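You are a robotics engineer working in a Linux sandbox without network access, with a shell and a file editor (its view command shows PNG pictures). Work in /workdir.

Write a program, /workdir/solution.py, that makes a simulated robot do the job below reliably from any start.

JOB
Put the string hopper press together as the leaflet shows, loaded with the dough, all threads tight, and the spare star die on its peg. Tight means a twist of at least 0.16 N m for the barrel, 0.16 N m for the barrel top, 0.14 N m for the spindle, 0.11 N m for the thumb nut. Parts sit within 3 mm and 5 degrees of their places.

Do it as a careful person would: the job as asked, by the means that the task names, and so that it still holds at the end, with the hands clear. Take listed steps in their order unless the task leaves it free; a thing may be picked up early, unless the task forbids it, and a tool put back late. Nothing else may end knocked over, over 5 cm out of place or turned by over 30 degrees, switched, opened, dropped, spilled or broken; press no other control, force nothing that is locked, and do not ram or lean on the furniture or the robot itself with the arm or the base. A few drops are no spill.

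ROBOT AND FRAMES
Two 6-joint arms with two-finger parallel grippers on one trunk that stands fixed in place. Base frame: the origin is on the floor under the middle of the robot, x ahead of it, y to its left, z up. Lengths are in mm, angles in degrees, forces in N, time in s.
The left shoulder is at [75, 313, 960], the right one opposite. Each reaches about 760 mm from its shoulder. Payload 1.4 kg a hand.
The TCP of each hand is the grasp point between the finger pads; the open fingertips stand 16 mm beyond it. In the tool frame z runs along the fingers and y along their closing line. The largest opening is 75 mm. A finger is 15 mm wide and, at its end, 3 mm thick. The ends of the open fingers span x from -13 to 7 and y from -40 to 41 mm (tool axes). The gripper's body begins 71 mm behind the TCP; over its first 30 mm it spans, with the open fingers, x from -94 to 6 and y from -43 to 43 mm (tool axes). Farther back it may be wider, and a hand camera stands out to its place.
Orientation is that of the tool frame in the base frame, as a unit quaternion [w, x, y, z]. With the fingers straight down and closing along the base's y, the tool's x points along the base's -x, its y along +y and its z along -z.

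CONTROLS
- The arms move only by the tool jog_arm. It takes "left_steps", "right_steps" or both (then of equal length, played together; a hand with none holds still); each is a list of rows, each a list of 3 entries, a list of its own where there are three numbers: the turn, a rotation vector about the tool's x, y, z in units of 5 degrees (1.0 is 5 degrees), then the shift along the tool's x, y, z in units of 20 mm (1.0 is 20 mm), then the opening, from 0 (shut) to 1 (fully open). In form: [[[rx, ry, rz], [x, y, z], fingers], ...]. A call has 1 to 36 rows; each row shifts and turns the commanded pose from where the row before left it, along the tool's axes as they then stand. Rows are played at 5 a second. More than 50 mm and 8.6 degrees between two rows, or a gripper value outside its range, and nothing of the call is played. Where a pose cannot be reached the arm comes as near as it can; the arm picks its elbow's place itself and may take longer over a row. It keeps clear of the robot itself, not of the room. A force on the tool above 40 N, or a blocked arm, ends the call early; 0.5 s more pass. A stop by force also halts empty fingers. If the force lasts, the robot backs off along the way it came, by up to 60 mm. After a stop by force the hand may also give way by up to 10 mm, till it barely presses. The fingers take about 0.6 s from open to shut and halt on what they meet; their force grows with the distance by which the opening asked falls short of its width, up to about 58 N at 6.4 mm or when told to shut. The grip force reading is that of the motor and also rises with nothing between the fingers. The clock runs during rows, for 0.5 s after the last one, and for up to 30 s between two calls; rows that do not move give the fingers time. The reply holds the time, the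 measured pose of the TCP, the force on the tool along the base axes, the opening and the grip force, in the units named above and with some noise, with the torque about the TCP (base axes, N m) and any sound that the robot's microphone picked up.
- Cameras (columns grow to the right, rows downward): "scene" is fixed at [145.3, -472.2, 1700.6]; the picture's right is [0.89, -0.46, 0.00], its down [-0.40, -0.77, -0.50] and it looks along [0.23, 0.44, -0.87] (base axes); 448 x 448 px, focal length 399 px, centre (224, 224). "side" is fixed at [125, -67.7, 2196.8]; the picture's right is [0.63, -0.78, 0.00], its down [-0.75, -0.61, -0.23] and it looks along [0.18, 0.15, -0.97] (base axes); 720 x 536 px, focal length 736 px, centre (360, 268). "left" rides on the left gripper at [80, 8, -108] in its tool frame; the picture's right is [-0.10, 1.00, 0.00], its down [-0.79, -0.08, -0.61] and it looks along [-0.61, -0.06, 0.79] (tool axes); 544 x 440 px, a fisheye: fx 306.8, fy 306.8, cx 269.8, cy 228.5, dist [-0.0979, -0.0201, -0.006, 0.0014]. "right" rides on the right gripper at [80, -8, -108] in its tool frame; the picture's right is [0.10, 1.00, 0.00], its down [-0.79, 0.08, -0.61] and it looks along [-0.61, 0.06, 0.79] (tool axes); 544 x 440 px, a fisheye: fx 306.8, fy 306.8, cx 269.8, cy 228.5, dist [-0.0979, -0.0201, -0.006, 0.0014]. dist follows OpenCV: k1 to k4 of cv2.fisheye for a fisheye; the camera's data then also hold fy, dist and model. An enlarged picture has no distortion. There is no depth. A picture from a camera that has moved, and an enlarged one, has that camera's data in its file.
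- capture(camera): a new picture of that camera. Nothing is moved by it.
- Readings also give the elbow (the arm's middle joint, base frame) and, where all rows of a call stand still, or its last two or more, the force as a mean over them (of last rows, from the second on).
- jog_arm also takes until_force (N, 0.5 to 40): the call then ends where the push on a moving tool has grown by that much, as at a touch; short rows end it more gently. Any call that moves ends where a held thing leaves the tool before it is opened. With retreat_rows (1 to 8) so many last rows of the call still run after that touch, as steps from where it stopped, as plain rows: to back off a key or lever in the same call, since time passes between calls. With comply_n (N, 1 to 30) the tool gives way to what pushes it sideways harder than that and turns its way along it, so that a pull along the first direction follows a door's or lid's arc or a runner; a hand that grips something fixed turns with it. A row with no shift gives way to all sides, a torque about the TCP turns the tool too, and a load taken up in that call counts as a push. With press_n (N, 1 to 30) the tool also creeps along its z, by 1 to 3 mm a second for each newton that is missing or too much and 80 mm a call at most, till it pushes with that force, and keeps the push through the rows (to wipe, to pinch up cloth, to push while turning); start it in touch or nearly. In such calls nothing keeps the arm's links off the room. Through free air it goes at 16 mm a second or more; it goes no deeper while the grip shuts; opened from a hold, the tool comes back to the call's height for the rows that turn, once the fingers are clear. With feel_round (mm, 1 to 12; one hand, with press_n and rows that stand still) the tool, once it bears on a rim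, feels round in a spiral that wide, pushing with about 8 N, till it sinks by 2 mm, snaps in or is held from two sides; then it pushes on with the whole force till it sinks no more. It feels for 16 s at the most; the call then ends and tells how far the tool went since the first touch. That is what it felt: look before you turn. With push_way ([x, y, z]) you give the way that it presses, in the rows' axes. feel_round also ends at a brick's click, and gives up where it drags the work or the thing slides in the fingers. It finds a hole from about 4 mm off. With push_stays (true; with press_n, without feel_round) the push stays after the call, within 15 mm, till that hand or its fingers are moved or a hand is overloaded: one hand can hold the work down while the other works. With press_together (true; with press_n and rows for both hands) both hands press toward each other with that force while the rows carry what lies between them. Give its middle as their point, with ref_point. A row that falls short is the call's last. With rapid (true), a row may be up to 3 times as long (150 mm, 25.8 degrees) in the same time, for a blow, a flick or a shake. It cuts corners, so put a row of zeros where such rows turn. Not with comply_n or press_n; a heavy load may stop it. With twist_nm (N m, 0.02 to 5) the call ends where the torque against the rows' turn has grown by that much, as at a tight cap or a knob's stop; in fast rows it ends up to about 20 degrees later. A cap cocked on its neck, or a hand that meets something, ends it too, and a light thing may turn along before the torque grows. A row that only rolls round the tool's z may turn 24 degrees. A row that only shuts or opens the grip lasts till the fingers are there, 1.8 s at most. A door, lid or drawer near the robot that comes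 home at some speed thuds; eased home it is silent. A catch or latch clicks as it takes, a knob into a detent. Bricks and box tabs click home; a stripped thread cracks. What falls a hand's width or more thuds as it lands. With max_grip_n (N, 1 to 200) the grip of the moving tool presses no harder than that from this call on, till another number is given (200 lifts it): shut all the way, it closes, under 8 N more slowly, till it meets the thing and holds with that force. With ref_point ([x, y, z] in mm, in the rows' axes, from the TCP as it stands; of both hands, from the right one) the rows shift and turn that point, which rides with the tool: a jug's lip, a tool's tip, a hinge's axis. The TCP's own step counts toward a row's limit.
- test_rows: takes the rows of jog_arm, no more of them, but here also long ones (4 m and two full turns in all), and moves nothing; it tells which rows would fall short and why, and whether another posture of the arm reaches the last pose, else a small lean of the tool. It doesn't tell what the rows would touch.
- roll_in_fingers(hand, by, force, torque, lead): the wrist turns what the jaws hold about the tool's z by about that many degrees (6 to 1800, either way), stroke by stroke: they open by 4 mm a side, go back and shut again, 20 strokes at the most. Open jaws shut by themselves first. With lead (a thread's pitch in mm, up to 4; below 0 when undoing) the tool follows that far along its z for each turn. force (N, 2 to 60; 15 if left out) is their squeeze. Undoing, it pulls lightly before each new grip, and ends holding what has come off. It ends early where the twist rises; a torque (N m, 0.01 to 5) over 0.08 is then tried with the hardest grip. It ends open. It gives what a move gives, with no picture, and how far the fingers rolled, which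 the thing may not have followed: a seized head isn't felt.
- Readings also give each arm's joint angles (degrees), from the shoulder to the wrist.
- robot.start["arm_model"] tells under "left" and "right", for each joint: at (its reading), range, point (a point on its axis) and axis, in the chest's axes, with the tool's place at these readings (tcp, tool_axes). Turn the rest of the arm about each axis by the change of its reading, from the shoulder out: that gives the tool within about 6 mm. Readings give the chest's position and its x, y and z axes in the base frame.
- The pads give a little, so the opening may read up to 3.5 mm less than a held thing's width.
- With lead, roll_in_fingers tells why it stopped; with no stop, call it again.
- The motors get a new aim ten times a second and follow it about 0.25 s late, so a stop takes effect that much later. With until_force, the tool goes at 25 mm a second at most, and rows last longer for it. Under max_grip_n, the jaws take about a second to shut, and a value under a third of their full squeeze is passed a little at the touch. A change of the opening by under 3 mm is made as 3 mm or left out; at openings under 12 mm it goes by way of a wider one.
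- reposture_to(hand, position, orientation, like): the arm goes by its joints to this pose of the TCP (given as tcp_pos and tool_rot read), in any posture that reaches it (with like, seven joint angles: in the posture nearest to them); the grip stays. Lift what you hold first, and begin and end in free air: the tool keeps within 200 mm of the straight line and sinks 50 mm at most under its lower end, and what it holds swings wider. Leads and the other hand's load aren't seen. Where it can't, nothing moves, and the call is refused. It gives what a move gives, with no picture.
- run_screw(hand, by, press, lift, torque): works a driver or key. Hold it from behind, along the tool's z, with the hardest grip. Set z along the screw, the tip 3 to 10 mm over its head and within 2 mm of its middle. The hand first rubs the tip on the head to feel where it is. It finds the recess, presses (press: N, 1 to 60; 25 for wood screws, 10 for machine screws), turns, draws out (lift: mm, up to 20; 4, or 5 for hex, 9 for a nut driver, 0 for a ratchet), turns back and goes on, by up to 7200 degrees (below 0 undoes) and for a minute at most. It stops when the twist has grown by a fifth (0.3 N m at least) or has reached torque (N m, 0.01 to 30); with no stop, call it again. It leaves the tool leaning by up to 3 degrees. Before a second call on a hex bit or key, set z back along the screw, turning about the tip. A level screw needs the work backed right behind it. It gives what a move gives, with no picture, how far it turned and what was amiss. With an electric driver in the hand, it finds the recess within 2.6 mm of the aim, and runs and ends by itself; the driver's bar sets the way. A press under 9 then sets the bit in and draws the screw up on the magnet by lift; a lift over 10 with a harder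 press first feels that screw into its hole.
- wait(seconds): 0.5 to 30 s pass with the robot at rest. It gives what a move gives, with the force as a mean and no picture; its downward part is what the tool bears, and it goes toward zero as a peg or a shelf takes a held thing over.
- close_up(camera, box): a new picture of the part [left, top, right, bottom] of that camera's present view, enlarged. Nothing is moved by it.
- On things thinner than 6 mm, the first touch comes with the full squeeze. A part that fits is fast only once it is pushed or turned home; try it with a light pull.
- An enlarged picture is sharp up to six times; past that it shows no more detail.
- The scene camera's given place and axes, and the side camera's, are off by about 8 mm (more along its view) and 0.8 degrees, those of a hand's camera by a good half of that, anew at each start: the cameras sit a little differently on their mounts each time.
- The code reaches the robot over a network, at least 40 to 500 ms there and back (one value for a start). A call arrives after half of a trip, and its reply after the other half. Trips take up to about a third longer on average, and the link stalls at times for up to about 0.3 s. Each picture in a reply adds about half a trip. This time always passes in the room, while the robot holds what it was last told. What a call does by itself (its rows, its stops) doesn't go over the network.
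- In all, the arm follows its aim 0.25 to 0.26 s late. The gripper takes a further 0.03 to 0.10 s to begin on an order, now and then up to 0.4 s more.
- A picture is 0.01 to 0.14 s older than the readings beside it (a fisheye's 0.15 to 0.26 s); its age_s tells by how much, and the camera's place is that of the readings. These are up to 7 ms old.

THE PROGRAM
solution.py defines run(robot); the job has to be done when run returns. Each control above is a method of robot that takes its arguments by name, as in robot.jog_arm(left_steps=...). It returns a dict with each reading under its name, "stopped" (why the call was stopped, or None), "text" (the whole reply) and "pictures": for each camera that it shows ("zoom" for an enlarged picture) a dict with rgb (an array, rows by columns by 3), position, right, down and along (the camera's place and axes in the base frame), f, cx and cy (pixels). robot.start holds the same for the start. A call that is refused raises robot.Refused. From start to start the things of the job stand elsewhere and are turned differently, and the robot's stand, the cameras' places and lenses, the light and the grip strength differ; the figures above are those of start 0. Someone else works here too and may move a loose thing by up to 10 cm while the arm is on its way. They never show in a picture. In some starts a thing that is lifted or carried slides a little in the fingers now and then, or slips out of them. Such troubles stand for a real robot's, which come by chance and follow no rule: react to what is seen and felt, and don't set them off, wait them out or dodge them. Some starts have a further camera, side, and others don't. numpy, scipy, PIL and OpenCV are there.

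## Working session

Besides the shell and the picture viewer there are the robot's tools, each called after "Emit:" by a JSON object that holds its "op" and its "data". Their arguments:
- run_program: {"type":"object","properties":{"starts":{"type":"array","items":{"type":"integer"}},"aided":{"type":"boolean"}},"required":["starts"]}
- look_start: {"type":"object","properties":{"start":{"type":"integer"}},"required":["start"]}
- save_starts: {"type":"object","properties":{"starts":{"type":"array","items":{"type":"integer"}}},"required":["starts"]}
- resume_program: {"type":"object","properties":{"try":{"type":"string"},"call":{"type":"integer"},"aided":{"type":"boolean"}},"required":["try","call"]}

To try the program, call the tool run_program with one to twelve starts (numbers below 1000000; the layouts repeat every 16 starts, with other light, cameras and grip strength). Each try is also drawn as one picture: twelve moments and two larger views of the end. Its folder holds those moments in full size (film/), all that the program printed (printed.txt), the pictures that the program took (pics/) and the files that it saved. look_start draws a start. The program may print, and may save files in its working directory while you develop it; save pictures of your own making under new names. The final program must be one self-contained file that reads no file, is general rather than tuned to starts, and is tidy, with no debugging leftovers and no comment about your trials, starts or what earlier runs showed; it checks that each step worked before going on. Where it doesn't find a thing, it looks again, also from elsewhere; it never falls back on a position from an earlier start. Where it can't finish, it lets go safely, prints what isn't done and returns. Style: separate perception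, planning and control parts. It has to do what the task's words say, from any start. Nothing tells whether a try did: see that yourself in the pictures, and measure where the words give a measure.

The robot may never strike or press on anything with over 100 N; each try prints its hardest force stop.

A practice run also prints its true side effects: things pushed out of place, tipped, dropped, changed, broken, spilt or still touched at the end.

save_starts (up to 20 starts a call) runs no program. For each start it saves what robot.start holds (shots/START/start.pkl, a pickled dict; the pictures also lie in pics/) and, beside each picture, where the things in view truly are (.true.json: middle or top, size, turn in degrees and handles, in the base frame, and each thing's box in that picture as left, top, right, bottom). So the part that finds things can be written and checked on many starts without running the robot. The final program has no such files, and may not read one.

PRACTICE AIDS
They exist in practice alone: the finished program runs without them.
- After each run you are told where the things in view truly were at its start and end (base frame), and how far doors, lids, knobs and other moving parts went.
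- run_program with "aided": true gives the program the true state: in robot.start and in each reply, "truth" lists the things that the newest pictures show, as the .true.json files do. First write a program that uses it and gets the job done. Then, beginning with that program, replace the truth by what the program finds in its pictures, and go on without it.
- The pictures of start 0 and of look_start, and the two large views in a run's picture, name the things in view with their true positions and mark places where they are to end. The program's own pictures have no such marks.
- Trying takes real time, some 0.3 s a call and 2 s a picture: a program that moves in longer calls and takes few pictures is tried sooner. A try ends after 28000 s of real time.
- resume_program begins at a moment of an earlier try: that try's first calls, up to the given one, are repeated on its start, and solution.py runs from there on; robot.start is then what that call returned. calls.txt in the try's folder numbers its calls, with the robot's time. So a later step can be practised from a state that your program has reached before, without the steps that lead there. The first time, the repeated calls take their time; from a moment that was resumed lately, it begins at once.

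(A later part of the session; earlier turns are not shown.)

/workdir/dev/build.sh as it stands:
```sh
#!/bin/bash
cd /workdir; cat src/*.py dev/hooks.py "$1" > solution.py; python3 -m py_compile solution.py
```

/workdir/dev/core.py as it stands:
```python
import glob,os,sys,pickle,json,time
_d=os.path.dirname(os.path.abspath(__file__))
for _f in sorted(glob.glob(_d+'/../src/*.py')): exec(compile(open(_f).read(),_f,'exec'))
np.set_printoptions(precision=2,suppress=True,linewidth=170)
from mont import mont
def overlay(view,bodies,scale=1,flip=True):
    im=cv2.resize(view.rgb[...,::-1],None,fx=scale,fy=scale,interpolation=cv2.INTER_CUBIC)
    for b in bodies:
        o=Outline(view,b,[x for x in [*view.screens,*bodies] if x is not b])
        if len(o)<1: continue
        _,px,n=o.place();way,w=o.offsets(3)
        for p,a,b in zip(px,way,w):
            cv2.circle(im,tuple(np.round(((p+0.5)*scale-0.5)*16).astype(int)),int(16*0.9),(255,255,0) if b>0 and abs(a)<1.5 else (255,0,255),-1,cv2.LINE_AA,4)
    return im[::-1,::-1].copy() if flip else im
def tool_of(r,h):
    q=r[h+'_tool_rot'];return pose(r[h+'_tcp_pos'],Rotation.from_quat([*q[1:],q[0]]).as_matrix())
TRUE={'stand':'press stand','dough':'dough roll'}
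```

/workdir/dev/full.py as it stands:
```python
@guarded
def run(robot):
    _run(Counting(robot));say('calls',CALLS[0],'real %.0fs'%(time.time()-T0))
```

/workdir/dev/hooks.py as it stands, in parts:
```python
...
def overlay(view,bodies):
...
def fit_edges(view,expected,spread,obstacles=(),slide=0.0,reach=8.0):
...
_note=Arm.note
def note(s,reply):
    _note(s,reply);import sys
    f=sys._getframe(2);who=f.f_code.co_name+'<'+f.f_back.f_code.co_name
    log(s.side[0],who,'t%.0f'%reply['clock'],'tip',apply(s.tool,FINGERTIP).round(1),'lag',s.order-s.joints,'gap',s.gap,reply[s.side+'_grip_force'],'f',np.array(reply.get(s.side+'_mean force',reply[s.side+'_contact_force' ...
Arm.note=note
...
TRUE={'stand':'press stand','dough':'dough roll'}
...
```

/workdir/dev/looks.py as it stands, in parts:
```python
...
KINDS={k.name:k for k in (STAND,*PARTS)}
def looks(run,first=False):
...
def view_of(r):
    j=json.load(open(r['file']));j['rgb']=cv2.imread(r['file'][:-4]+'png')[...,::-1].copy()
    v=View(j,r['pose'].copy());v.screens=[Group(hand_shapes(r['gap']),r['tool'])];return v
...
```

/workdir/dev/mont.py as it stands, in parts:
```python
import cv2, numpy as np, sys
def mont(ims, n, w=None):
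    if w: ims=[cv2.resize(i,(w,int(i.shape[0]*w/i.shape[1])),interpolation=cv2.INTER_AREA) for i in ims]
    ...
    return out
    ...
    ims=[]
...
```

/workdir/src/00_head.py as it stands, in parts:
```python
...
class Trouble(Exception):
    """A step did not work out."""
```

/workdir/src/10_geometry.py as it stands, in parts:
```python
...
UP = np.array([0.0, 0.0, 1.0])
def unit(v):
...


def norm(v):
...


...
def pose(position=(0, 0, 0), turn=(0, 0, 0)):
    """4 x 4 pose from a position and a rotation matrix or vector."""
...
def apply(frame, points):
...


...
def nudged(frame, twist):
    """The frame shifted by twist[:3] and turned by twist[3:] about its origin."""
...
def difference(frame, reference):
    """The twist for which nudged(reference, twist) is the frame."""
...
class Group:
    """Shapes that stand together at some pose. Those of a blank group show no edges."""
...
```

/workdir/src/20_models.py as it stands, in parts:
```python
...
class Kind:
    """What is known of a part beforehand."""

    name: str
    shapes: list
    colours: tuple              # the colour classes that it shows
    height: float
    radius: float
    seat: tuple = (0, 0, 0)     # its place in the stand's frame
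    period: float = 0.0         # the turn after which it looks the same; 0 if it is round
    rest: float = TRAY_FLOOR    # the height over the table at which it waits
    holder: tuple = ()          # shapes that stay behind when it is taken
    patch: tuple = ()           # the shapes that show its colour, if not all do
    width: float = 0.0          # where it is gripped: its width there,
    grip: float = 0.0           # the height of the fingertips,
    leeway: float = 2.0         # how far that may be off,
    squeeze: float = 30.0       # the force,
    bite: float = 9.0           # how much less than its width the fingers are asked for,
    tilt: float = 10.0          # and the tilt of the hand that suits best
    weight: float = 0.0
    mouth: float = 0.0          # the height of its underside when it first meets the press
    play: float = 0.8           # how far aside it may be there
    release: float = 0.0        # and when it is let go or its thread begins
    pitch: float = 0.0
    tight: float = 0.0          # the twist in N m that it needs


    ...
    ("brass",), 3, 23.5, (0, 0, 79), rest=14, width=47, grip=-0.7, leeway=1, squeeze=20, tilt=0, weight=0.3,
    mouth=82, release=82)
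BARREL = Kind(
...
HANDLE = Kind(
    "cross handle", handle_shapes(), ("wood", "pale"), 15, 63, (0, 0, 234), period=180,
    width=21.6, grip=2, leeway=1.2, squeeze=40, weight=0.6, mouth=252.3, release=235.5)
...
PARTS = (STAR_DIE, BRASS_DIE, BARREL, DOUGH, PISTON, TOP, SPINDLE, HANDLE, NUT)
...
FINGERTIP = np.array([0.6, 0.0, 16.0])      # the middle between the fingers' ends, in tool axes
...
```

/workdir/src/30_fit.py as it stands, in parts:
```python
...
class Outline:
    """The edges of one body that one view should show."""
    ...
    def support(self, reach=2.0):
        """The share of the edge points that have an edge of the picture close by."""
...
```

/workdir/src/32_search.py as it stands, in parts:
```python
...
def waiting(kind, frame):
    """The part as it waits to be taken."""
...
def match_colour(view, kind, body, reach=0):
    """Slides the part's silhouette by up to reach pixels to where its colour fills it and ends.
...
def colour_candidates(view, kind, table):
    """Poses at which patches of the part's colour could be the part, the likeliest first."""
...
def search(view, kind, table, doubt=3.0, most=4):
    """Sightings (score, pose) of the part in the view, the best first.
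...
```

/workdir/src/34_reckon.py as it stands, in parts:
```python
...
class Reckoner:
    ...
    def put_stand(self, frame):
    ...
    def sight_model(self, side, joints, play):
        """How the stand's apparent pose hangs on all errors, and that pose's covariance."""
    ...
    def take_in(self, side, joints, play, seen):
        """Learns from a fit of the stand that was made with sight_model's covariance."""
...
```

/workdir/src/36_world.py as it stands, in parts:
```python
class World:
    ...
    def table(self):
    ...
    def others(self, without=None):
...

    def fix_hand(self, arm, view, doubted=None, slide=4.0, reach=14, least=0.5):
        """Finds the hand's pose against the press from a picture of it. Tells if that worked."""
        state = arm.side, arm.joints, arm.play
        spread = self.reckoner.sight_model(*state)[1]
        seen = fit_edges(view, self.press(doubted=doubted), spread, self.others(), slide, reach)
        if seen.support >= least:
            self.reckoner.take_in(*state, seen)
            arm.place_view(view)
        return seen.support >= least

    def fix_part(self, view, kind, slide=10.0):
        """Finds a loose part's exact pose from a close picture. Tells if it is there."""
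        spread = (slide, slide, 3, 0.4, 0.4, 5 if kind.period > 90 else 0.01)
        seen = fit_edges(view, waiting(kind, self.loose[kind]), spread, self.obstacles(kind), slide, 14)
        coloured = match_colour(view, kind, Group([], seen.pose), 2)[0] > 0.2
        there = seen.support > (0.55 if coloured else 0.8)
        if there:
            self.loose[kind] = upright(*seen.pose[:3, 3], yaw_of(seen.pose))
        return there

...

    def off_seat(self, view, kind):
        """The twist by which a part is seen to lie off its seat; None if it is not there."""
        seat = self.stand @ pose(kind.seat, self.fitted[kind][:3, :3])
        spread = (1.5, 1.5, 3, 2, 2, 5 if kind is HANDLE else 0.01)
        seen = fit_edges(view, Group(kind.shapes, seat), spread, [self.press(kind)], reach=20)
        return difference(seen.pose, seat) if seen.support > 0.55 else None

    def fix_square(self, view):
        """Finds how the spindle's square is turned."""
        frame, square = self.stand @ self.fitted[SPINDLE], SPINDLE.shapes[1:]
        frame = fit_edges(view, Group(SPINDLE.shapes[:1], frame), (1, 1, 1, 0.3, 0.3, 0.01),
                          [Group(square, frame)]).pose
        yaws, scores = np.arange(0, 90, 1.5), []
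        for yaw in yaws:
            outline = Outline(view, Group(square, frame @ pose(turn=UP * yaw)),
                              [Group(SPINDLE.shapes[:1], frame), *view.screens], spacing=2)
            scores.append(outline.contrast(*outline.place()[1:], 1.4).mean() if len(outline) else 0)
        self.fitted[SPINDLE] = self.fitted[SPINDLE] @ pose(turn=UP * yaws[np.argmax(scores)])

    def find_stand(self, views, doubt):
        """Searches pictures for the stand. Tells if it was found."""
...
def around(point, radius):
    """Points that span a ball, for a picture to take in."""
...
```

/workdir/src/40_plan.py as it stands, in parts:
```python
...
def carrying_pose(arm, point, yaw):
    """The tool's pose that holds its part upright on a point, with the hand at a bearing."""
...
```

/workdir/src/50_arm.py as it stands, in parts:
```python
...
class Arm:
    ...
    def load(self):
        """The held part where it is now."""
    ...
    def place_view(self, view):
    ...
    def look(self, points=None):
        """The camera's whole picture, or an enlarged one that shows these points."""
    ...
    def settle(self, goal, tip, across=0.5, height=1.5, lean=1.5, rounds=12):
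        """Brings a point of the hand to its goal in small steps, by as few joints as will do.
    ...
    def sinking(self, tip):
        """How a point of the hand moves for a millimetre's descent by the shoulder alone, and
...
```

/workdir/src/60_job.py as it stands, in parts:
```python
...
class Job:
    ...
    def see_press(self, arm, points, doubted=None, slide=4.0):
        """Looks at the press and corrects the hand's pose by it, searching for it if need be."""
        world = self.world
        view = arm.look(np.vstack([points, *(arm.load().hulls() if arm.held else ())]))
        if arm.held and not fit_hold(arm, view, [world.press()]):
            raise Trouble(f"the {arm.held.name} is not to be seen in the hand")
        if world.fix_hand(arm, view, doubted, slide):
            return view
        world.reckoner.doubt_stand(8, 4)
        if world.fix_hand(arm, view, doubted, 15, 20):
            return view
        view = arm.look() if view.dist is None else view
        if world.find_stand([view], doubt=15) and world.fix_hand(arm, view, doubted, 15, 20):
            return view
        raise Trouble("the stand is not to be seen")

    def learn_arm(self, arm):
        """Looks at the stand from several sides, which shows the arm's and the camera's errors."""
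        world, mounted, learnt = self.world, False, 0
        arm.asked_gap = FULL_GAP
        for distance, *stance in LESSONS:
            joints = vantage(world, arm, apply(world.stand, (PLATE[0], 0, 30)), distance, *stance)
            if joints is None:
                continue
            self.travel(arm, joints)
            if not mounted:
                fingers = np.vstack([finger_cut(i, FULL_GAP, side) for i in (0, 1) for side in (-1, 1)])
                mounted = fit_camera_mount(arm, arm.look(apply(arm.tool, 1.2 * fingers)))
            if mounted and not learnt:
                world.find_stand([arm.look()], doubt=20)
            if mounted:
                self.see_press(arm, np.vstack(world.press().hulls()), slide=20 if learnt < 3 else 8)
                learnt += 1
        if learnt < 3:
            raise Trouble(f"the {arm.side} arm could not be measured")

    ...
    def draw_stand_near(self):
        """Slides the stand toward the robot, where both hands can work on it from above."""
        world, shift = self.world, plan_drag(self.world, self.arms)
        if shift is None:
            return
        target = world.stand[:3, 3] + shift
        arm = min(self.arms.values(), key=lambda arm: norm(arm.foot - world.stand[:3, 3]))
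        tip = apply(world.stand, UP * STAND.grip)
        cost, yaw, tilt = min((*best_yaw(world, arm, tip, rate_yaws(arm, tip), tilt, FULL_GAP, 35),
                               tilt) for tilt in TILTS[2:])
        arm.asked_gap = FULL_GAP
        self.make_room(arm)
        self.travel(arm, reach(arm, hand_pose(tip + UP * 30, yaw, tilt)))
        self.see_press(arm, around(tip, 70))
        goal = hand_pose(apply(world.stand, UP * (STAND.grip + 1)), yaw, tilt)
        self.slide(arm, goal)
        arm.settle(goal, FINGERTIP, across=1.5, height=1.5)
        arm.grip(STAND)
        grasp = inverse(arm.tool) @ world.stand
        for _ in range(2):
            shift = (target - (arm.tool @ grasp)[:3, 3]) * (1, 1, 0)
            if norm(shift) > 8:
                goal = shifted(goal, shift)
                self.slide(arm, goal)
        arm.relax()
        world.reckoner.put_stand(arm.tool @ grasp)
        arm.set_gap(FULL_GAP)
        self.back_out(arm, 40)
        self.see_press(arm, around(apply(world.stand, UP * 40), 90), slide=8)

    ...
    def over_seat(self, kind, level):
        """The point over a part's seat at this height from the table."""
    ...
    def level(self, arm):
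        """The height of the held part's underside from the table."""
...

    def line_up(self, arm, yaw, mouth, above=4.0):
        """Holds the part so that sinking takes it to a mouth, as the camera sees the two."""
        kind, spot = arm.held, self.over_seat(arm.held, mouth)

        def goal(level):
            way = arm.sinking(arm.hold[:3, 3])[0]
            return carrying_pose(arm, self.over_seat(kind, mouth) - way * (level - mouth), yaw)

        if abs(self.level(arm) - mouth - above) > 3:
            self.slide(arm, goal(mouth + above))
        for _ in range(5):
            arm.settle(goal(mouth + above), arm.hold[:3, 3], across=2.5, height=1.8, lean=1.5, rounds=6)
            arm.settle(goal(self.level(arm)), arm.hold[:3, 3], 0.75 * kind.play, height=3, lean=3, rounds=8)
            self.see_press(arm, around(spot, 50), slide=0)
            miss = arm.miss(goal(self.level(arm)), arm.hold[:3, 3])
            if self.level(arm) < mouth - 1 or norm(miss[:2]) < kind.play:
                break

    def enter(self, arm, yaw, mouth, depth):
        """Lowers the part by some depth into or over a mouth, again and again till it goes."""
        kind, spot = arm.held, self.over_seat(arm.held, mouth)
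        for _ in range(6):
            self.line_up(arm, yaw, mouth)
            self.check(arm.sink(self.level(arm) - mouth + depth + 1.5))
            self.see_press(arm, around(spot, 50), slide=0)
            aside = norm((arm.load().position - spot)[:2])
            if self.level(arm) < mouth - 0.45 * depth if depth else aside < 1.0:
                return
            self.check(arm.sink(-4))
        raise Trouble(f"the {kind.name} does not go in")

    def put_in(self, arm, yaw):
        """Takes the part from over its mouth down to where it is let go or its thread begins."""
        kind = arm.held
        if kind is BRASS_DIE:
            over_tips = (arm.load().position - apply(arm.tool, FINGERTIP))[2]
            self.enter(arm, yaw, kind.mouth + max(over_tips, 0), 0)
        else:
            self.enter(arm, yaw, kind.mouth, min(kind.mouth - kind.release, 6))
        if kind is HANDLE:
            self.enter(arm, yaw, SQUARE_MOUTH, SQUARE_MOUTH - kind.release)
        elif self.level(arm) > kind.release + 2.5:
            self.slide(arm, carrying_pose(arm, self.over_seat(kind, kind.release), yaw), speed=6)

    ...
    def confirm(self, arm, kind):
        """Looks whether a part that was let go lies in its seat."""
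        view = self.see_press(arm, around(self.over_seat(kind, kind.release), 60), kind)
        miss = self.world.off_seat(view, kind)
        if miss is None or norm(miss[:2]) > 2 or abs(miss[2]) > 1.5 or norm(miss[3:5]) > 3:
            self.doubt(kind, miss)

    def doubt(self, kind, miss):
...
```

```bash
cd /workdir; cat > dev/ed.py <<'E'
def sub(path,a,b,n=1):
    path='/workdir/'+path;s=open(path).read();assert s.count(a)>=1,(path,a);open(path,'w').write(s.replace(a,b) if n==0 else s.replace(a,b,n))
def between(path,a,b,new):
    """replace from start of a up to (not including) b"""
    path='/workdir/'+path;s=open(path).read();i=s.index(a);j=len(s) if b is None else s.index(b,i+1);open(path,'w').write(s[:i]+new+s[j:])
E
cd dev; python3 - <<'E'
from ed import *
between('src/36_world.py','    def fix_hand','    def fix_part','''    def fix_hand(self, arm, view, doubted=None, slide=4.0):
        """Finds the hand's pose against the press from a picture of it. Tells if that worked.

        If the press does not look as expected, it may have slid or turned on the table.
        """
        state = arm.side, arm.joints, arm.play

        def fit(turn, slide, doubt=0.0):
            press = self.press(doubted=doubted)
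            press.pose = nudged(press.pose, np.r_[0, 0, 0, UP * turn])
            spread = self.reckoner.sight_model(*state)[1] + np.diag([64, 64, 0, 0, 0, 25]) * doubt
            return fit_edges(view, press, spread, self.others(), slide, 20 if doubt else 14)

        seen = best = fit(0, slide)
        for turn, slide in ((0, 4), (0, 20), (-12, 10), (12, 10), (-24, 10), (24, 10)):
            if best.support < 0.82:
                best = max(best, fit(turn, slide, doubt=1), key=lambda fit: fit.support)
        if best.support > max(seen.support + 0.08, 0.6):
            self.reckoner.put_stand(best.pose)
            seen = fit(0, 0)
        if seen.support > 0.6:
            self.reckoner.take_in(*state, seen)
            arm.place_view(view)
        return seen.support > 0.6

''')
between('src/36_world.py','    def off_seat','    def fix_square','''    def find_in_seat(self, view, kind):
        """Where a part lies in or near its seat, or None; and whether it is truly seated."""
        seat = self.stand @ pose(kind.seat, self.fitted[kind][:3, :3])
        spread = (1.5, 1.5, 3, 2, 2, 5 if kind is HANDLE else 0.01)
        seen = fit_edges(view, Group(kind.shapes, seat), spread, [self.press(kind)], reach=20)
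        if seen.support < 0.55:
            return None, False
        miss, sight = difference(seen.pose, seat), unit(seat[:3, 3] - view.eye)
        return seen.pose, (norm(np.cross(sight, miss[:3])) < 1.8 and abs(sight @ miss[:3]) < 4
                           and norm(miss[3:5]) < kind.rocking)

''')
sub('src/20_models.py',"    pitch: float = 0.0\n","    rocking: float = 3.5        # how far it may lean in its seat\n    pitch: float = 0.0\n")
sub('src/20_models.py',"mouth=82, release=82)","mouth=82, release=82, rocking=1.8)")
between('src/60_job.py',"        if world.fix_hand(arm, view, doubted, slide):","    def learn_arm",'''        if world.fix_hand(arm, view, doubted, slide):
            return view
        view = arm.look() if view.dist is None else view
        if world.fix_hand(arm, view, doubted, slide):
            return view
        if world.find_stand([view], doubt=15) and world.fix_hand(arm, view, doubted, 15):
            return view
        raise Trouble("the stand is not to be seen")

''')
between('src/60_job.py',"    def line_up","    def enter",'''    def line_up(self, arm, yaw, mouth, above=4.0, falling=False):
        """Holds the part so that sinking, or falling, takes it to a mouth. Tells if it is so."""
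        kind, spot = arm.held, self.over_seat(arm.held, mouth)

        def goal(level):
            way = -UP if falling else arm.sinking(arm.hold[:3, 3])[0]
            return carrying_pose(arm, self.over_seat(kind, mouth) - way * (level - mouth), yaw)

        if abs(self.level(arm) - mouth - above) > 3:
            self.slide(arm, goal(mouth + above + 1))
        for _ in range(5):
            arm.settle(goal(mouth + above), arm.hold[:3, 3], across=2.5, height=1.8, rounds=6)
            arm.settle(goal(self.level(arm)), arm.hold[:3, 3], 0.75 * kind.play, 3, 3, rounds=8)
            self.see_press(arm, around(spot, 50), slide=0)
            miss = arm.miss(goal(self.level(arm)), arm.hold[:3, 3])
            if norm(miss[:2]) < kind.play or (self.level(arm) < mouth - 1 and not falling):
                return True
        return False

''')
sub('src/60_job.py','''            aside = norm((arm.load().position - spot)[:2])
            if self.level(arm) < mouth - 0.45 * depth if depth else aside < 1.0:
''','''            if self.level(arm) < mouth - 0.45 * depth:
''')
sub('src/60_job.py','''            over_tips = (arm.load().position - apply(arm.tool, FINGERTIP))[2]
            self.enter(arm, yaw, kind.mouth + max(over_tips, 0), 0)
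        else:
            self.enter(arm, yaw, kind.mouth, min(kind.mouth - kind.release, 6))
''','''            # The fingers cannot follow it into its recess, so it falls the last little way.
            over_tips = (arm.load().position - apply(arm.tool, FINGERTIP))[2]
            if not self.line_up(arm, yaw, kind.mouth + max(over_tips, 0), 2.5, falling=True):
                raise Trouble(f"the {kind.name} does not come to rest over its recess")
            return
        self.enter(arm, yaw, kind.mouth, min(kind.mouth - kind.release, 6))
''')
sub('src/60_job.py','''        miss = self.world.off_seat(view, kind)
        if miss is None or norm(miss[:2]) > 2 or abs(miss[2]) > 1.5 or norm(miss[3:5]) > 3:
            self.doubt(kind, miss)
''','''        frame, seated = self.world.find_in_seat(view, kind)
        if not seated:
            self.doubt(kind, frame)
''')
sub('src/60_job.py','''        world.reckoner.put_stand(arm.tool @ grasp)
''','''        world.reckoner.put_stand(arm.tool @ grasp)
''')
sub('dev/hooks.py',"    _note(s,reply);import sys","    j0=s.joints;_note(s,reply);import sys")
sub('dev/hooks.py',"'lag',s.order-s.joints,","'lag',s.order-s.ease,'mv',s.joints-j0,")
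E
cd ..; dev/build.sh dev/full.py
```

```text
(no output)
```

Emit:
{"op": "run_program", "data": {"starts": [11,10], "aided": true}}

```text
start 11: the program ran to its end; ended at 270 s after 157 calls; force stops 0; side effects: none; picture: runs/037_start11/film.png
truly, at the start (base frame, mm): press stand middle [514.0, 171.0, 761.0], turned 19.0 degrees; brass die middle [415.0, 355.0, 735.0], turned -90.0 degrees; star die middle [415.0, 460.0, 735.0], turned -90.0 degrees; dough roll middle [536.0, 488.0, 751.0], turned 91.0 degrees; piston middle [410.0, -51.0, 736.0], turned -89.0 degrees; cross handle middle [487.0, -99.0, 731.0], turned -89.0 degrees; barrel middle [565.0, -47.0, 765.0], turned -89.0 degrees; barrel top middle [530.0, 384.0, 742.0], turned -80.0 degrees; spindle middle [568.0, -152.0, 769.0], turned -89.0 degrees; thumb nut middle [413.0, -156.0, 736.0], turned -89.0 degrees; parts tray middle [480.0, 415.0, 727.0], turned -90.0 degrees; parts tray middle [487.0, -109.0, 733.0], turned -89.0 degrees
truly, at the end (base frame, mm): press stand middle [401.0, 108.0, 761.0], turned 25.0 degrees; brass die middle [424.0, 118.0, 800.0], turned -62.0 degrees; star die middle [342.0, 81.0, 741.0], turned 134.0 degrees; dough roll middle [536.0, 488.0, 751.0], turned 91.0 degrees; piston middle [410.0, -51.0, 736.0], turned -89.0 degrees; cross handle middle [487.0, -99.0, 731.0], turned -89.0 degrees; barrel middle [565.0, -47.0, 765.0], turned -89.0 degrees; barrel top middle [530.0, 384.0, 742.0], turned -80.0 degrees; spindle middle [568.0, -152.0, 769.0], turned -89.0 degrees; thumb nut middle [413.0, -156.0, 736.0], turned -89.0 degrees; parts tray middle [480.0, 415.0, 727.0], turned -90.0 degrees; parts tray middle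 [487.0, -109.0, 733.0], turned -89.0 degrees
Trying the barrel again: the barrel is not where it was.
Trying the barrel again: the barrel is not where it was.
Trying the barrel again: the barrel is not where it was.
Trying the barrel again: the barrel is not where it was.
Trying the barrel again: the barrel is not where it was.
Stopped: the barrel is not where it was. Not done: barrel, dough, piston, barrel top, spindle, cross handle, thumb nut
calls 157 real 219s

start 10: the program ran to its end; ended at 87 s after 50 calls; force stops 0; side effects: none; picture: runs/037_start10/film.png
truly, at the start (base frame, mm): press stand middle [582.0, -41.0, 761.0], turned -111.0 degrees; brass die middle [415.0, 155.0, 735.0], turned -90.0 degrees; star die middle [415.0, 260.0, 735.0], turned -90.0 degrees; dough roll middle [555.0, 287.0, 751.0], turned -38.0 degrees; piston middle [400.0, -246.0, 736.0], turned -88.0 degrees; cross handle middle [477.0, -293.0, 731.0], turned -88.0 degrees; barrel middle [555.0, -240.0, 765.0], turned -88.0 degrees; barrel top middle [590.0, 141.0, 742.0], turned 56.0 degrees; spindle middle [559.0, -345.0, 769.0], turned -88.0 degrees; thumb nut middle [404.0, -351.0, 736.0], turned -88.0 degrees; parts tray middle [477.0, -303.0, 733.0], turned -88.0 degrees; yellow t-shirt middle [532.0, 550.0, 742.0], its own corners (two of the hem, then the upper outer ends) [[481.0, 526.0, 723.0], [536.0, 556.0, 722.0], [565.0, 488.0, 721.0], [488.0, 665.0, 721.0]], the middle of its top edge [577.0, 585.0, 722.0], 22% lying open; parts tray middle [480.0, 215.0, 727.0], turned -90.0 degrees
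truly, at the end (base frame, mm): press stand middle [523.0, -50.0, 761.0], turned -135.0 degrees; brass die middle [415.0, 155.0, 735.0], turned -90.0 degrees; star die middle [415.0, 260.0, 735.0], turned -90.0 degrees; dough roll middle [555.0, 287.0, 751.0], turned -38.0 degrees; piston middle [400.0, -246.0, 736.0], turned -88.0 degrees; cross handle middle [477.0, -293.0, 731.0], turned -88.0 degrees; barrel middle [555.0, -240.0, 765.0], turned -88.0 degrees; barrel top middle [590.0, 141.0, 742.0], turned 56.0 degrees; spindle middle [559.0, -345.0, 769.0], turned -88.0 degrees; thumb nut middle [404.0, -351.0, 736.0], turned -88.0 degrees; parts tray middle [477.0, -303.0, 733.0], turned -88.0 degrees; yellow t-shirt middle [532.0, 550.0, 742.0], its own corners (two of the hem, then the upper outer ends) [[481.0, 526.0, 723.0], [536.0, 556.0, 722.0], [565.0, 488.0, 721.0], [488.0, 665.0, 721.0]], the middle of its top edge [577.0, 585.0, 722.0], 22% lying open; parts tray middle [480.0, 215.0, 727.0], turned -90.0 degrees
Stopped: a move was stopped: stopped in row 15 (right hand): the held thing left the tool; the commanded pose is now the measured one. Not done: star die, brass die, barrel, dough, piston, barrel top, spindle, cross handle, thumb nut
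calls 50 real 74s
```

```bash
cd /workdir; grep -E '^\[(3[7-9]|4[0-9])\]' runs/037_start10/dev.log | cut -c1-250; echo; grep -A14 "WATCH fit brass" runs/037_start11/dev.log | cut -c1-230; python3 dev/mont.py /tmp/m.jpg 3 544 runs/037_start10/v0038.jpg $(ls runs/037_start11/v*.jpg | tail -6 | head -2); ls runs/037_start10/pics | tail -4
```

```text
[37] r follow<travel t67 tip [557.4 -60.1 817.6] lag [ 0.06 -1.43  0.69 -0.79 -0.01 -0.39] mv [ 50.96  64.38 -68.    -6.03  -0.09   0.76] gap 74.9 0.0 f [12.2  5.8  0.6] m [0.0, 0.04, -0.06]
[38] fit fit sup 0.91 d [ 1.07  0.43  2.04 -0.02 -0.14 -0.09] sd [0.09 0.06 0.08 0.04 0.04 0.06]
[39] r follow<slide t69 tip [554.9 -57.3 788.5] lag [ 0.21 -0.41  0.67 -1.2   0.35 -0.39] mv [ 0.25  0.56  4.87 -5.22 -0.1   0.04] gap 74.9 0.2 f [6.1 2.7 1.4] m [-0.03, 0.12, -0.03]
[40] r settle<draw_stand_near t70 tip [560.5 -54.8 793.9] lag [ 0.02 -0.76  0.39 -0.24 -0.04 -0.12] mv [-0.02 -0.3  -0.39 -0.75  0.04  0.12] gap 74.9 0.0 f [16.4  7.8 -1.4] m [-0.06, 0.1, 0.03]
[41] r settle<draw_stand_near t71 tip [557.1 -56.3 793.1] lag [ 0.01 -0.04  0.44 -0.21  0.02  0.03] mv [ 0.01  0.04 -0.05  0.86 -0.06 -0.15] gap 74.9 0.1 f [14.2  6.3  0.8] m [-0.01, 0.15, 0.01]
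[42] r settle<draw_stand_near t72 tip [557.2 -56.7 793.4] lag [ 0.1  -0.13  0.69 -1.06  0.16 -0.02] mv [-0.1   0.08 -0.25  0.25 -0.15  0.05] gap 74.9 0.0 f [-6.7 -2.5  0. ] m [-0.04, 0.0, -0.01]
[43] r settle<draw_stand_near t73 tip [558.  -54.6 793.4] lag [ 0.05 -0.05  0.47 -0.42 -0.12 -0.02] mv [ 0.06 -0.07  0.21 -0.57 -0.39  0.  ] gap 74.9 0.1 f [4.9 2.1 1.8] m [-0.03, 0.04, -0.03]
[44] r set_gap<grip t75 tip [558.1 -54.8 793.4] lag [ 0.02 -0.06  0.49 -0.45 -0.26 -0.13] mv [ 0.02  0.01 -0.01  0.02  0.14  0.11] gap 53.8 46.7 f [6.  2.4 1.5] m [-0.07, 0.13, 0.0]
[45] TEXT jog_arm stopped in row 15 (right hand): the held thing left the tool; the commanded pose is now the measured one ['stopped in row 15 (right hand): the held thing left the tool; the commanded pose is now the measured one']
[45] r follow<slide t79 tip [415.6 -44.7 791.6] lag [ 1.95 -4.45  5.86 -0.89  0.14  2.22] mv [ 10.56 -29.93  55.88 -26.87   4.84   9.09] gap 45.1 0.2 f [-0.1  0.4 -0.5] m [0.0, 0.01, -0.01]
[46] r send<follow t80 tip [415.4 -44.6 791.6] lag [-0.03  0.02 -0.03  0.01 -0.01 -0.02] mv [ 0.03 -0.02  0.03 -0.01  0.01  0.02] gap 45.1 0.0 f [-0.4  0.3 -0.4] m [0.01, -0.03, -0.03]
[46] TROUBLE draw_stand_near None a move was stopped: stopped in row 15 (right hand): the held thing left the tool; the commanded pose is now the measured one None
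[47] r relax<step_back t80 tip [415.4 -44.6 791.6] lag [0. 0. 0. 0. 0. 0.] mv [0. 0. 0. 0. 0. 0.] gap 45.1 0.0 f [ 0.8 -0.2  0.2] m [-0.03, 0.02, -0.01]
[48] r set_gap<step_back t82 tip [415.3 -44.4 791.6] lag [-0.03 -0.01  0.01 -0.01 -0.01 -0.03] mv [ 0.03  0.01 -0.01  0.01  0.01  0.03] gap 55.0 0.1 f [-0.3 -0.2  0.2] m [-0.03, -0.02, 0.01]
[49] r follow<slide t84 tip [407.  -48.6 818.9] lag [ 0.19 -1.16  0.74  0.27  0.15  0.4 ] mv [ 0.19 -4.5   0.31  4.31 -0.01 -0.03] gap 55.0 0.1 f [ 5.6  3.5 -1.3] m [0.06, -0.06, 0.03]
[49] WATCH step_back None  None 

[92] WATCH fit brass die est z 79.0 off [ 0. -1.] z 79 yaw -87 tilt 0 stand [424. 119.] 25 
[92] CHECKPOINT cp0092_fit_die 92 real 144s
[93] l follow<travel t156 tip [518.5 386.8 818.9] lag [-0.04  0.69  0.62 -0.39 -0.11  0.14] mv [-36.33   6.14  -7.64  -8.56   0.49  -0.3 ] gap 74.9 0.1 f [ 1.5 -0.1  2.4] m [0.0, 0.04, -0.02]
[94] fit fix_part sup 0.42 d [ 6.49  6.86  4.32 -0.03 -0.14 -0.  ] sd [0.14 0.11 0.37 0.25 0.25 0.01]
[94] TROUBLE take barrel the barrel is not where it was ([565.0, -47.0, 765.0], [724.0, 806.0], -89.0, 0)
[95] l relax<step_back t156 tip [518.4 387.  818.9] lag [-0.02  0.03 -0.06  0.04 -0.11  0.1 ] mv [ 0.02 -0.03  0.06 -0.04  0.11 -0.1 ] gap 74.9 0.1 f [-7.1 -0.1 -0.4] m [0.02, -0.09, 0.0]
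[96] l set_gap<step_back t158 tip [518.4 387.3 818.9] lag [ 0.02  0.02 -0.03  0.03 -0.11  0.03] mv [-0.04  0.01 -0.03  0.01  0.    0.07] gap 74.9 0.0 f [-3.6 -0.7  0. ] m [0.01, -0.01, -0.02]
[97] l follow<slide t160 tip [512.4 386.2 844.9] lag [ 0.04 -1.34 -0.23  0.09  0.07  0.04] mv [-0.05 -2.17 -2.23  4.99 -0.07 -0.04] gap 74.9 0.0 f [ 0.5 -0.5 -3. ] m [0.0, -0.04, -0.01]
[97] WATCH step_back None  None 
[98] l follow<travel t162 tip [305.6 413.2 946.9] lag [-0.38 -1.08  0.45  0.62  0.03 -0.11] mv [-14.33 -46.79  43.     3.73  -0.15   0.08] gap 74.9 0.0 f [5.  1.  1.8] m [0.01, -0.02, -0.01]
[99] r follow<travel t166 tip [ 455.6 -115.   959.6] lag [ 0.01  0.94 -1.37  0.77 -0.11 -0.22] mv [ 50.38  40.83 -58.18  17.39  -1.26  -1.83] gap 74.9 0.1 f [-9.6 -4.3 -4.4] m [0.02, -0.08, -0.03]
[101] r follow<travel t168 tip [429.2 -49.7 956.9] lag [ 0.06 -0.5  -0.2  -0.3   0.34  0.3 ] mv [ 9.48 -3.7   6.67 -6.46  7.22 26.91] gap 74.9 0.1 f [7.5 4.5 2.7] m [0.03, 0.08, 0.03]
[102] WATCH locate barrel  off [ 141. -166.] z 4 yaw -114 tilt 0 stand [424. 119.] 25 
[103] r follow<travel t172 tip [ 302.4 -413.4  949.9] lag [-0.21 -0.02  0.13 -0.52 -0.6  -0.34] mv [-59.62 -37.13  51.03 -10.39  -6.32 -25.66] gap 74.9 0.0 f [ 4.9 -1.8  2.5] m [0.0, 0.08, -0.08]
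[104] l follow<travel t176 tip [493.4 684.5 821.8] lag [-0.27  0.95 -0.69  0.04  0.21 -0.04] mv [-16.51  63.82 -67.3  -12.87   0.52   0.12] gap 74.9 0.0 f [-10.1  -9.5  -1.2] m [0.01, -0.01, -0.05]
043_right.json
043_right.png
047_zoom.json
047_zoom.png
```

View /tmp/m.jpg

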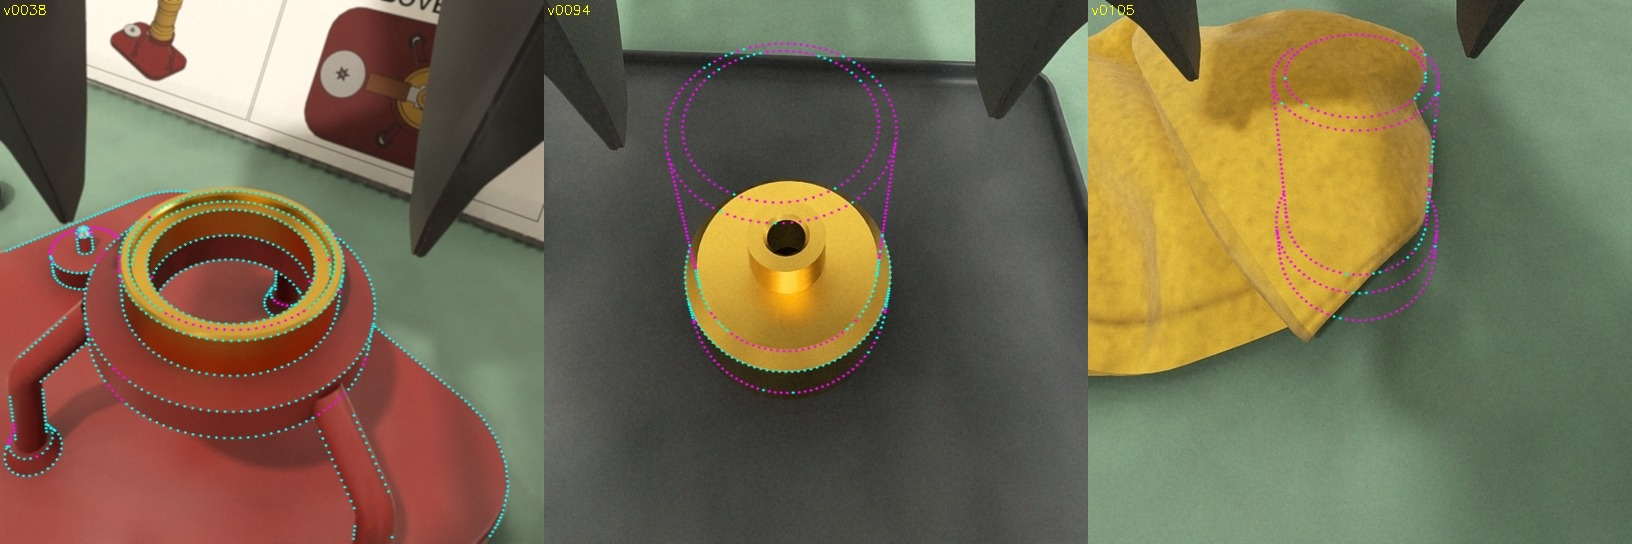

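```bash
cd /workdir/dev; cat > t4.py <<'E'
from looks import *
R=looks(sys.argv[1],first=False);ims=[]
kinds=[KINDS[k] for k in sys.argv[3].split(',')]
for n in map(int,sys.argv[2].split(',')):
    r=R[n];v=view_of(r);bodies=[]
    for k in kinds:
        c=colour_candidates(v,k,r['stand'][2,3]);print(n,k.name,'cands',[f[:2,3].round() for f in c[:6]])
        S=search(v,k,r['stand'][2,3])
        for sc,f in S:
            b=waiting(k,f);print('   %.2f'%sc,f[:3,3].round(),'edges %.2f colour %.2f'%(Outline(v,b,v.screens).support(1.2),match_colour(v,k,b,1)[0]))
        bodies+=[waiting(k,f) for sc,f in S[:1]]
    ims.append(overlay(v,bodies,1.5))
cv2.imwrite('/tmp/m.jpg',np.hstack(ims[:2]))
E
python3 -c "
from looks import *
R=looks('037_start11');print([(n,r['side'][0]) for n,r in R.items() if r['f']<320])"; python3 t4.py 037_start11 100,102 barrel
```

```text
[(0, 'r'), (5, 'l'), (18, 'l'), (20, 'l'), (24, 'r'), (37, 'r'), (39, 'r'), (100, 'r'), (102, 'r'), (111, 'r'), (113, 'r'), (122, 'r'), (124, 'r'), (126, 'r'), (135, 'r'), (137, 'r'), (139, 'r'), (148, 'r'), (150, 'r')]
100 barrel cands [array([567., -40.]), array([521., 387.]), array([434., 194.]), array([483., 680.])]
   0.77 [567. -40. 722.] edges 0.84 colour 0.92
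   0.22 [521. 387. 722.] edges 0.51 colour 0.44
   0.20 [489. 679. 723.] edges 0.53 colour 0.38
   0.12 [435. 198. 723.] edges 0.32 colour 0.39
102 barrel cands [array([569., -41.]), array([522., 390.]), array([489., 684.]), array([447., 173.]), array([505., -50.])]
   0.73 [568. -40. 723.] edges 0.82 colour 0.89
   0.26 [492. 683. 723.] edges 0.59 colour 0.44
   0.21 [522. 388. 723.] edges 0.47 colour 0.46
   0.18 [448. 176. 723.] edges 0.44 colour 0.42
```

View /tmp/m.jpg

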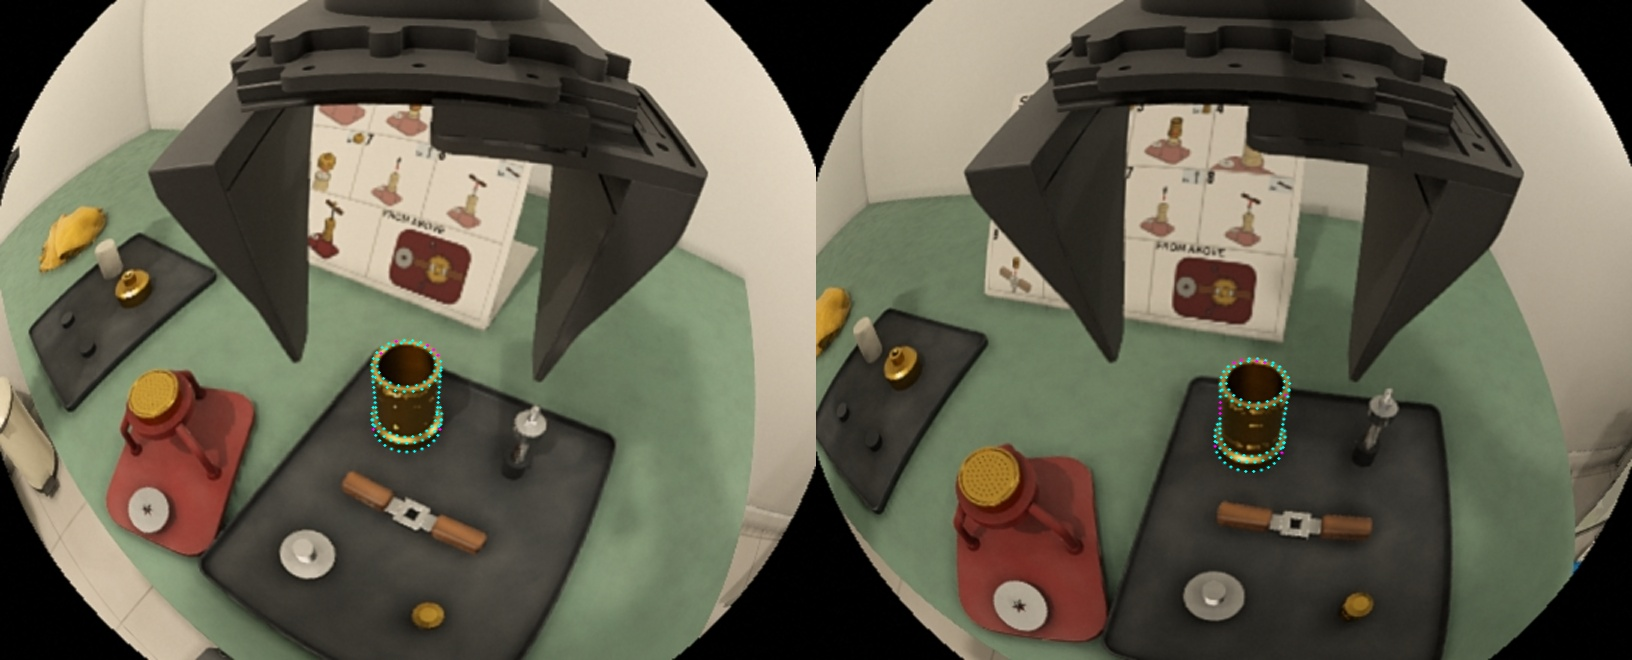

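```bash
cd /workdir/dev; python3 -c "
import pickle,glob
d=pickle.load(open(sorted(glob.glob('../runs/037_start11/cp*prepare*'))[0],'rb'));print({k:v[:3,3].round() for k,v in d['loose'].items()})"
cat > t5.py <<'E'
# score statistics of true and false claims in whole pictures
from looks import *
rows=[]
for run in sys.argv[1:]:
    R=looks(run)
    for n,r in R.items():
        if r['f']>320 or n==0 or 'file' not in r: continue
        v=view_of(r);t0=time.time();out=[]
        for k in PARTS:
            if k.name in r['fitted']: continue
            t=r['truth'].get(TRUE.get(k.name,k.name))
            S=search(v,k,r['stand'][2,3]);good=[s for s in S if t and norm(s[1][:2,3]-t['centre'][:2])<22];bad=[s for s in S if not(t and norm(s[1][:2,3]-t['centre'][:2])<22)]
            f=lambda s:'%.2f@%d'%(s[0][0],norm(s[0][1][:3,3]-v.eye)/10) if s and s[0][0]>.2 else '-'
            out.append('%s %s/%s'%(k.name.replace('brass ','b').replace('star ','s').split()[-1][:4],f(good),f(bad)))
        print(run[-2:],n,r['side'][0],' '.join(out),'%.0fs'%(time.time()-t0))
E
python3 t5.py 037_start11 037_start10 | head -16
```

```text
{'star die': array([410., 460., 736.]), 'brass die': array([411., 356., 735.]), 'dough': array([533., 490., 723.]), 'barrel top': array([564., -48., 723.]), 'piston': array([411., -49., 724.]), 'cross handle': array([489., -94., 720.]), 'thumb nut': array([ 417., -152.,  722.]), 'spindle': array([ 572., -144.,  722.]), 'barrel': array([519., 386., 721.])}
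11 5 l sdie -/0.47@36 bdie 0.69@29/0.24@47 barr 0.27@41/- doug 0.75@41/0.41@51 pist 0.45@38/0.27@41 top 0.79@34/0.41@42 spin -/0.21@29 hand -/0.31@49 nut 0.63@45/0.38@50 1s
11 18 l sdie 0.90@41/0.51@44 bdie 0.74@36/0.23@40 barr -/0.33@61 doug 0.73@47/0.31@53 pist 0.69@45/0.37@42 top 0.82@42/0.29@37 spin -/0.27@62 hand 0.65@50/0.28@56 nut 0.69@53/0.42@60 1s
11 20 l sdie 0.91@34/0.50@39 bdie 0.81@34/0.27@37 barr 0.82@62/0.22@35 doug 0.77@39/0.54@35 pist -/0.24@40 top 0.75@38/0.76@62 spin -/0.30@41 hand -/0.32@65 nut -/0.52@70 1s
11 24 r sdie 0.70@51/0.21@46 bdie 0.39@40/0.35@43 barr 0.66@28/- doug -/- pist -/0.31@52 top 0.55@45/0.26@28 spin -/- hand -/0.28@38 nut -/0.28@49 1s
11 37 r sdie -/0.47@70 bdie 0.40@47/- barr 0.81@39/0.25@80 doug 0.58@62/- pist -/0.31@34 top 0.72@53/0.39@38 spin -/0.33@32 hand 0.41@35/0.20@50 nut -/0.38@56 1s
11 39 r sdie 0.81@70/0.60@35 bdie 0.56@61/0.22@55 barr 0.76@41/0.29@66 doug 0.67@75/0.33@35 pist 0.88@36/0.50@72 top 0.77@66/0.45@41 spin 0.55@39/0.26@62 hand 0.74@37/0.28@71 nut 0.71@34/0.47@56 1s
11 100 r barr 0.77@41/0.22@66 doug 0.65@75/0.39@35 pist 0.91@36/0.35@43 top 0.72@66/0.36@41 spin 0.55@40/- hand 0.76@37/0.21@51 nut 0.68@34/0.44@56 1s
11 102 r barr 0.73@41/0.26@84 doug -/0.43@51 pist 0.64@34/0.28@56 top 0.77@60/0.51@42 spin -/0.22@51 hand 0.70@37/0.23@52 nut 0.70@35/0.41@57 1s
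11 111 r barr 0.79@41/0.24@66 doug 0.63@75/0.34@35 pist 0.89@36/0.35@43 top 0.77@66/0.34@49 spin 0.54@40/0.25@61 hand 0.72@37/0.22@51 nut 0.69@34/0.41@56 1s
11 113 r barr 0.78@41/0.28@84 doug -/0.41@34 pist 0.84@34/0.30@50 top 0.77@60/0.45@42 spin 0.29@42/0.22@67 hand 0.77@37/0.20@52 nut 0.69@35/0.32@61 1s
11 122 r barr 0.82@41/0.21@92 doug 0.65@75/0.36@36 pist 0.91@36/0.37@43 top 0.75@67/0.39@41 spin 0.49@40/- hand 0.74@37/0.23@51 nut 0.69@35/0.42@57 1s
11 124 r barr 0.77@41/0.24@84 doug 0.56@68/0.34@35 pist 0.76@34/0.29@36 top 0.78@60/0.53@42 spin 0.33@42/0.25@45 hand 0.76@37/0.22@52 nut 0.72@35/0.38@57 1s
11 126 r barr 0.76@42/0.33@73 doug 0.53@82/0.23@38 pist 0.78@39/0.39@49 top 0.73@73/0.36@58 spin 0.37@38/0.31@36 hand 0.73@38/0.31@39 nut 0.65@35/0.55@57 1s
11 135 r barr 0.83@41/- doug 0.74@75/0.32@35 pist 0.89@36/0.36@43 top 0.74@66/0.37@41 spin 0.61@40/0.24@61 hand 0.76@37/0.23@51 nut 0.69@34/0.45@56 1s
11 137 r barr 0.78@41/0.23@60 doug 0.52@68/0.42@51 pist 0.72@34/0.28@37 top 0.74@60/0.48@42 spin -/0.23@50 hand 0.73@37/0.25@52 nut 0.73@35/0.39@57 1s
11 139 r barr 0.78@42/0.32@73 doug 0.55@82/0.26@38 pist 0.76@39/0.38@49 top 0.71@73/0.34@42 spin 0.39@38/0.35@76 hand 0.70@38/- nut 0.63@35/0.40@57 1s
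```

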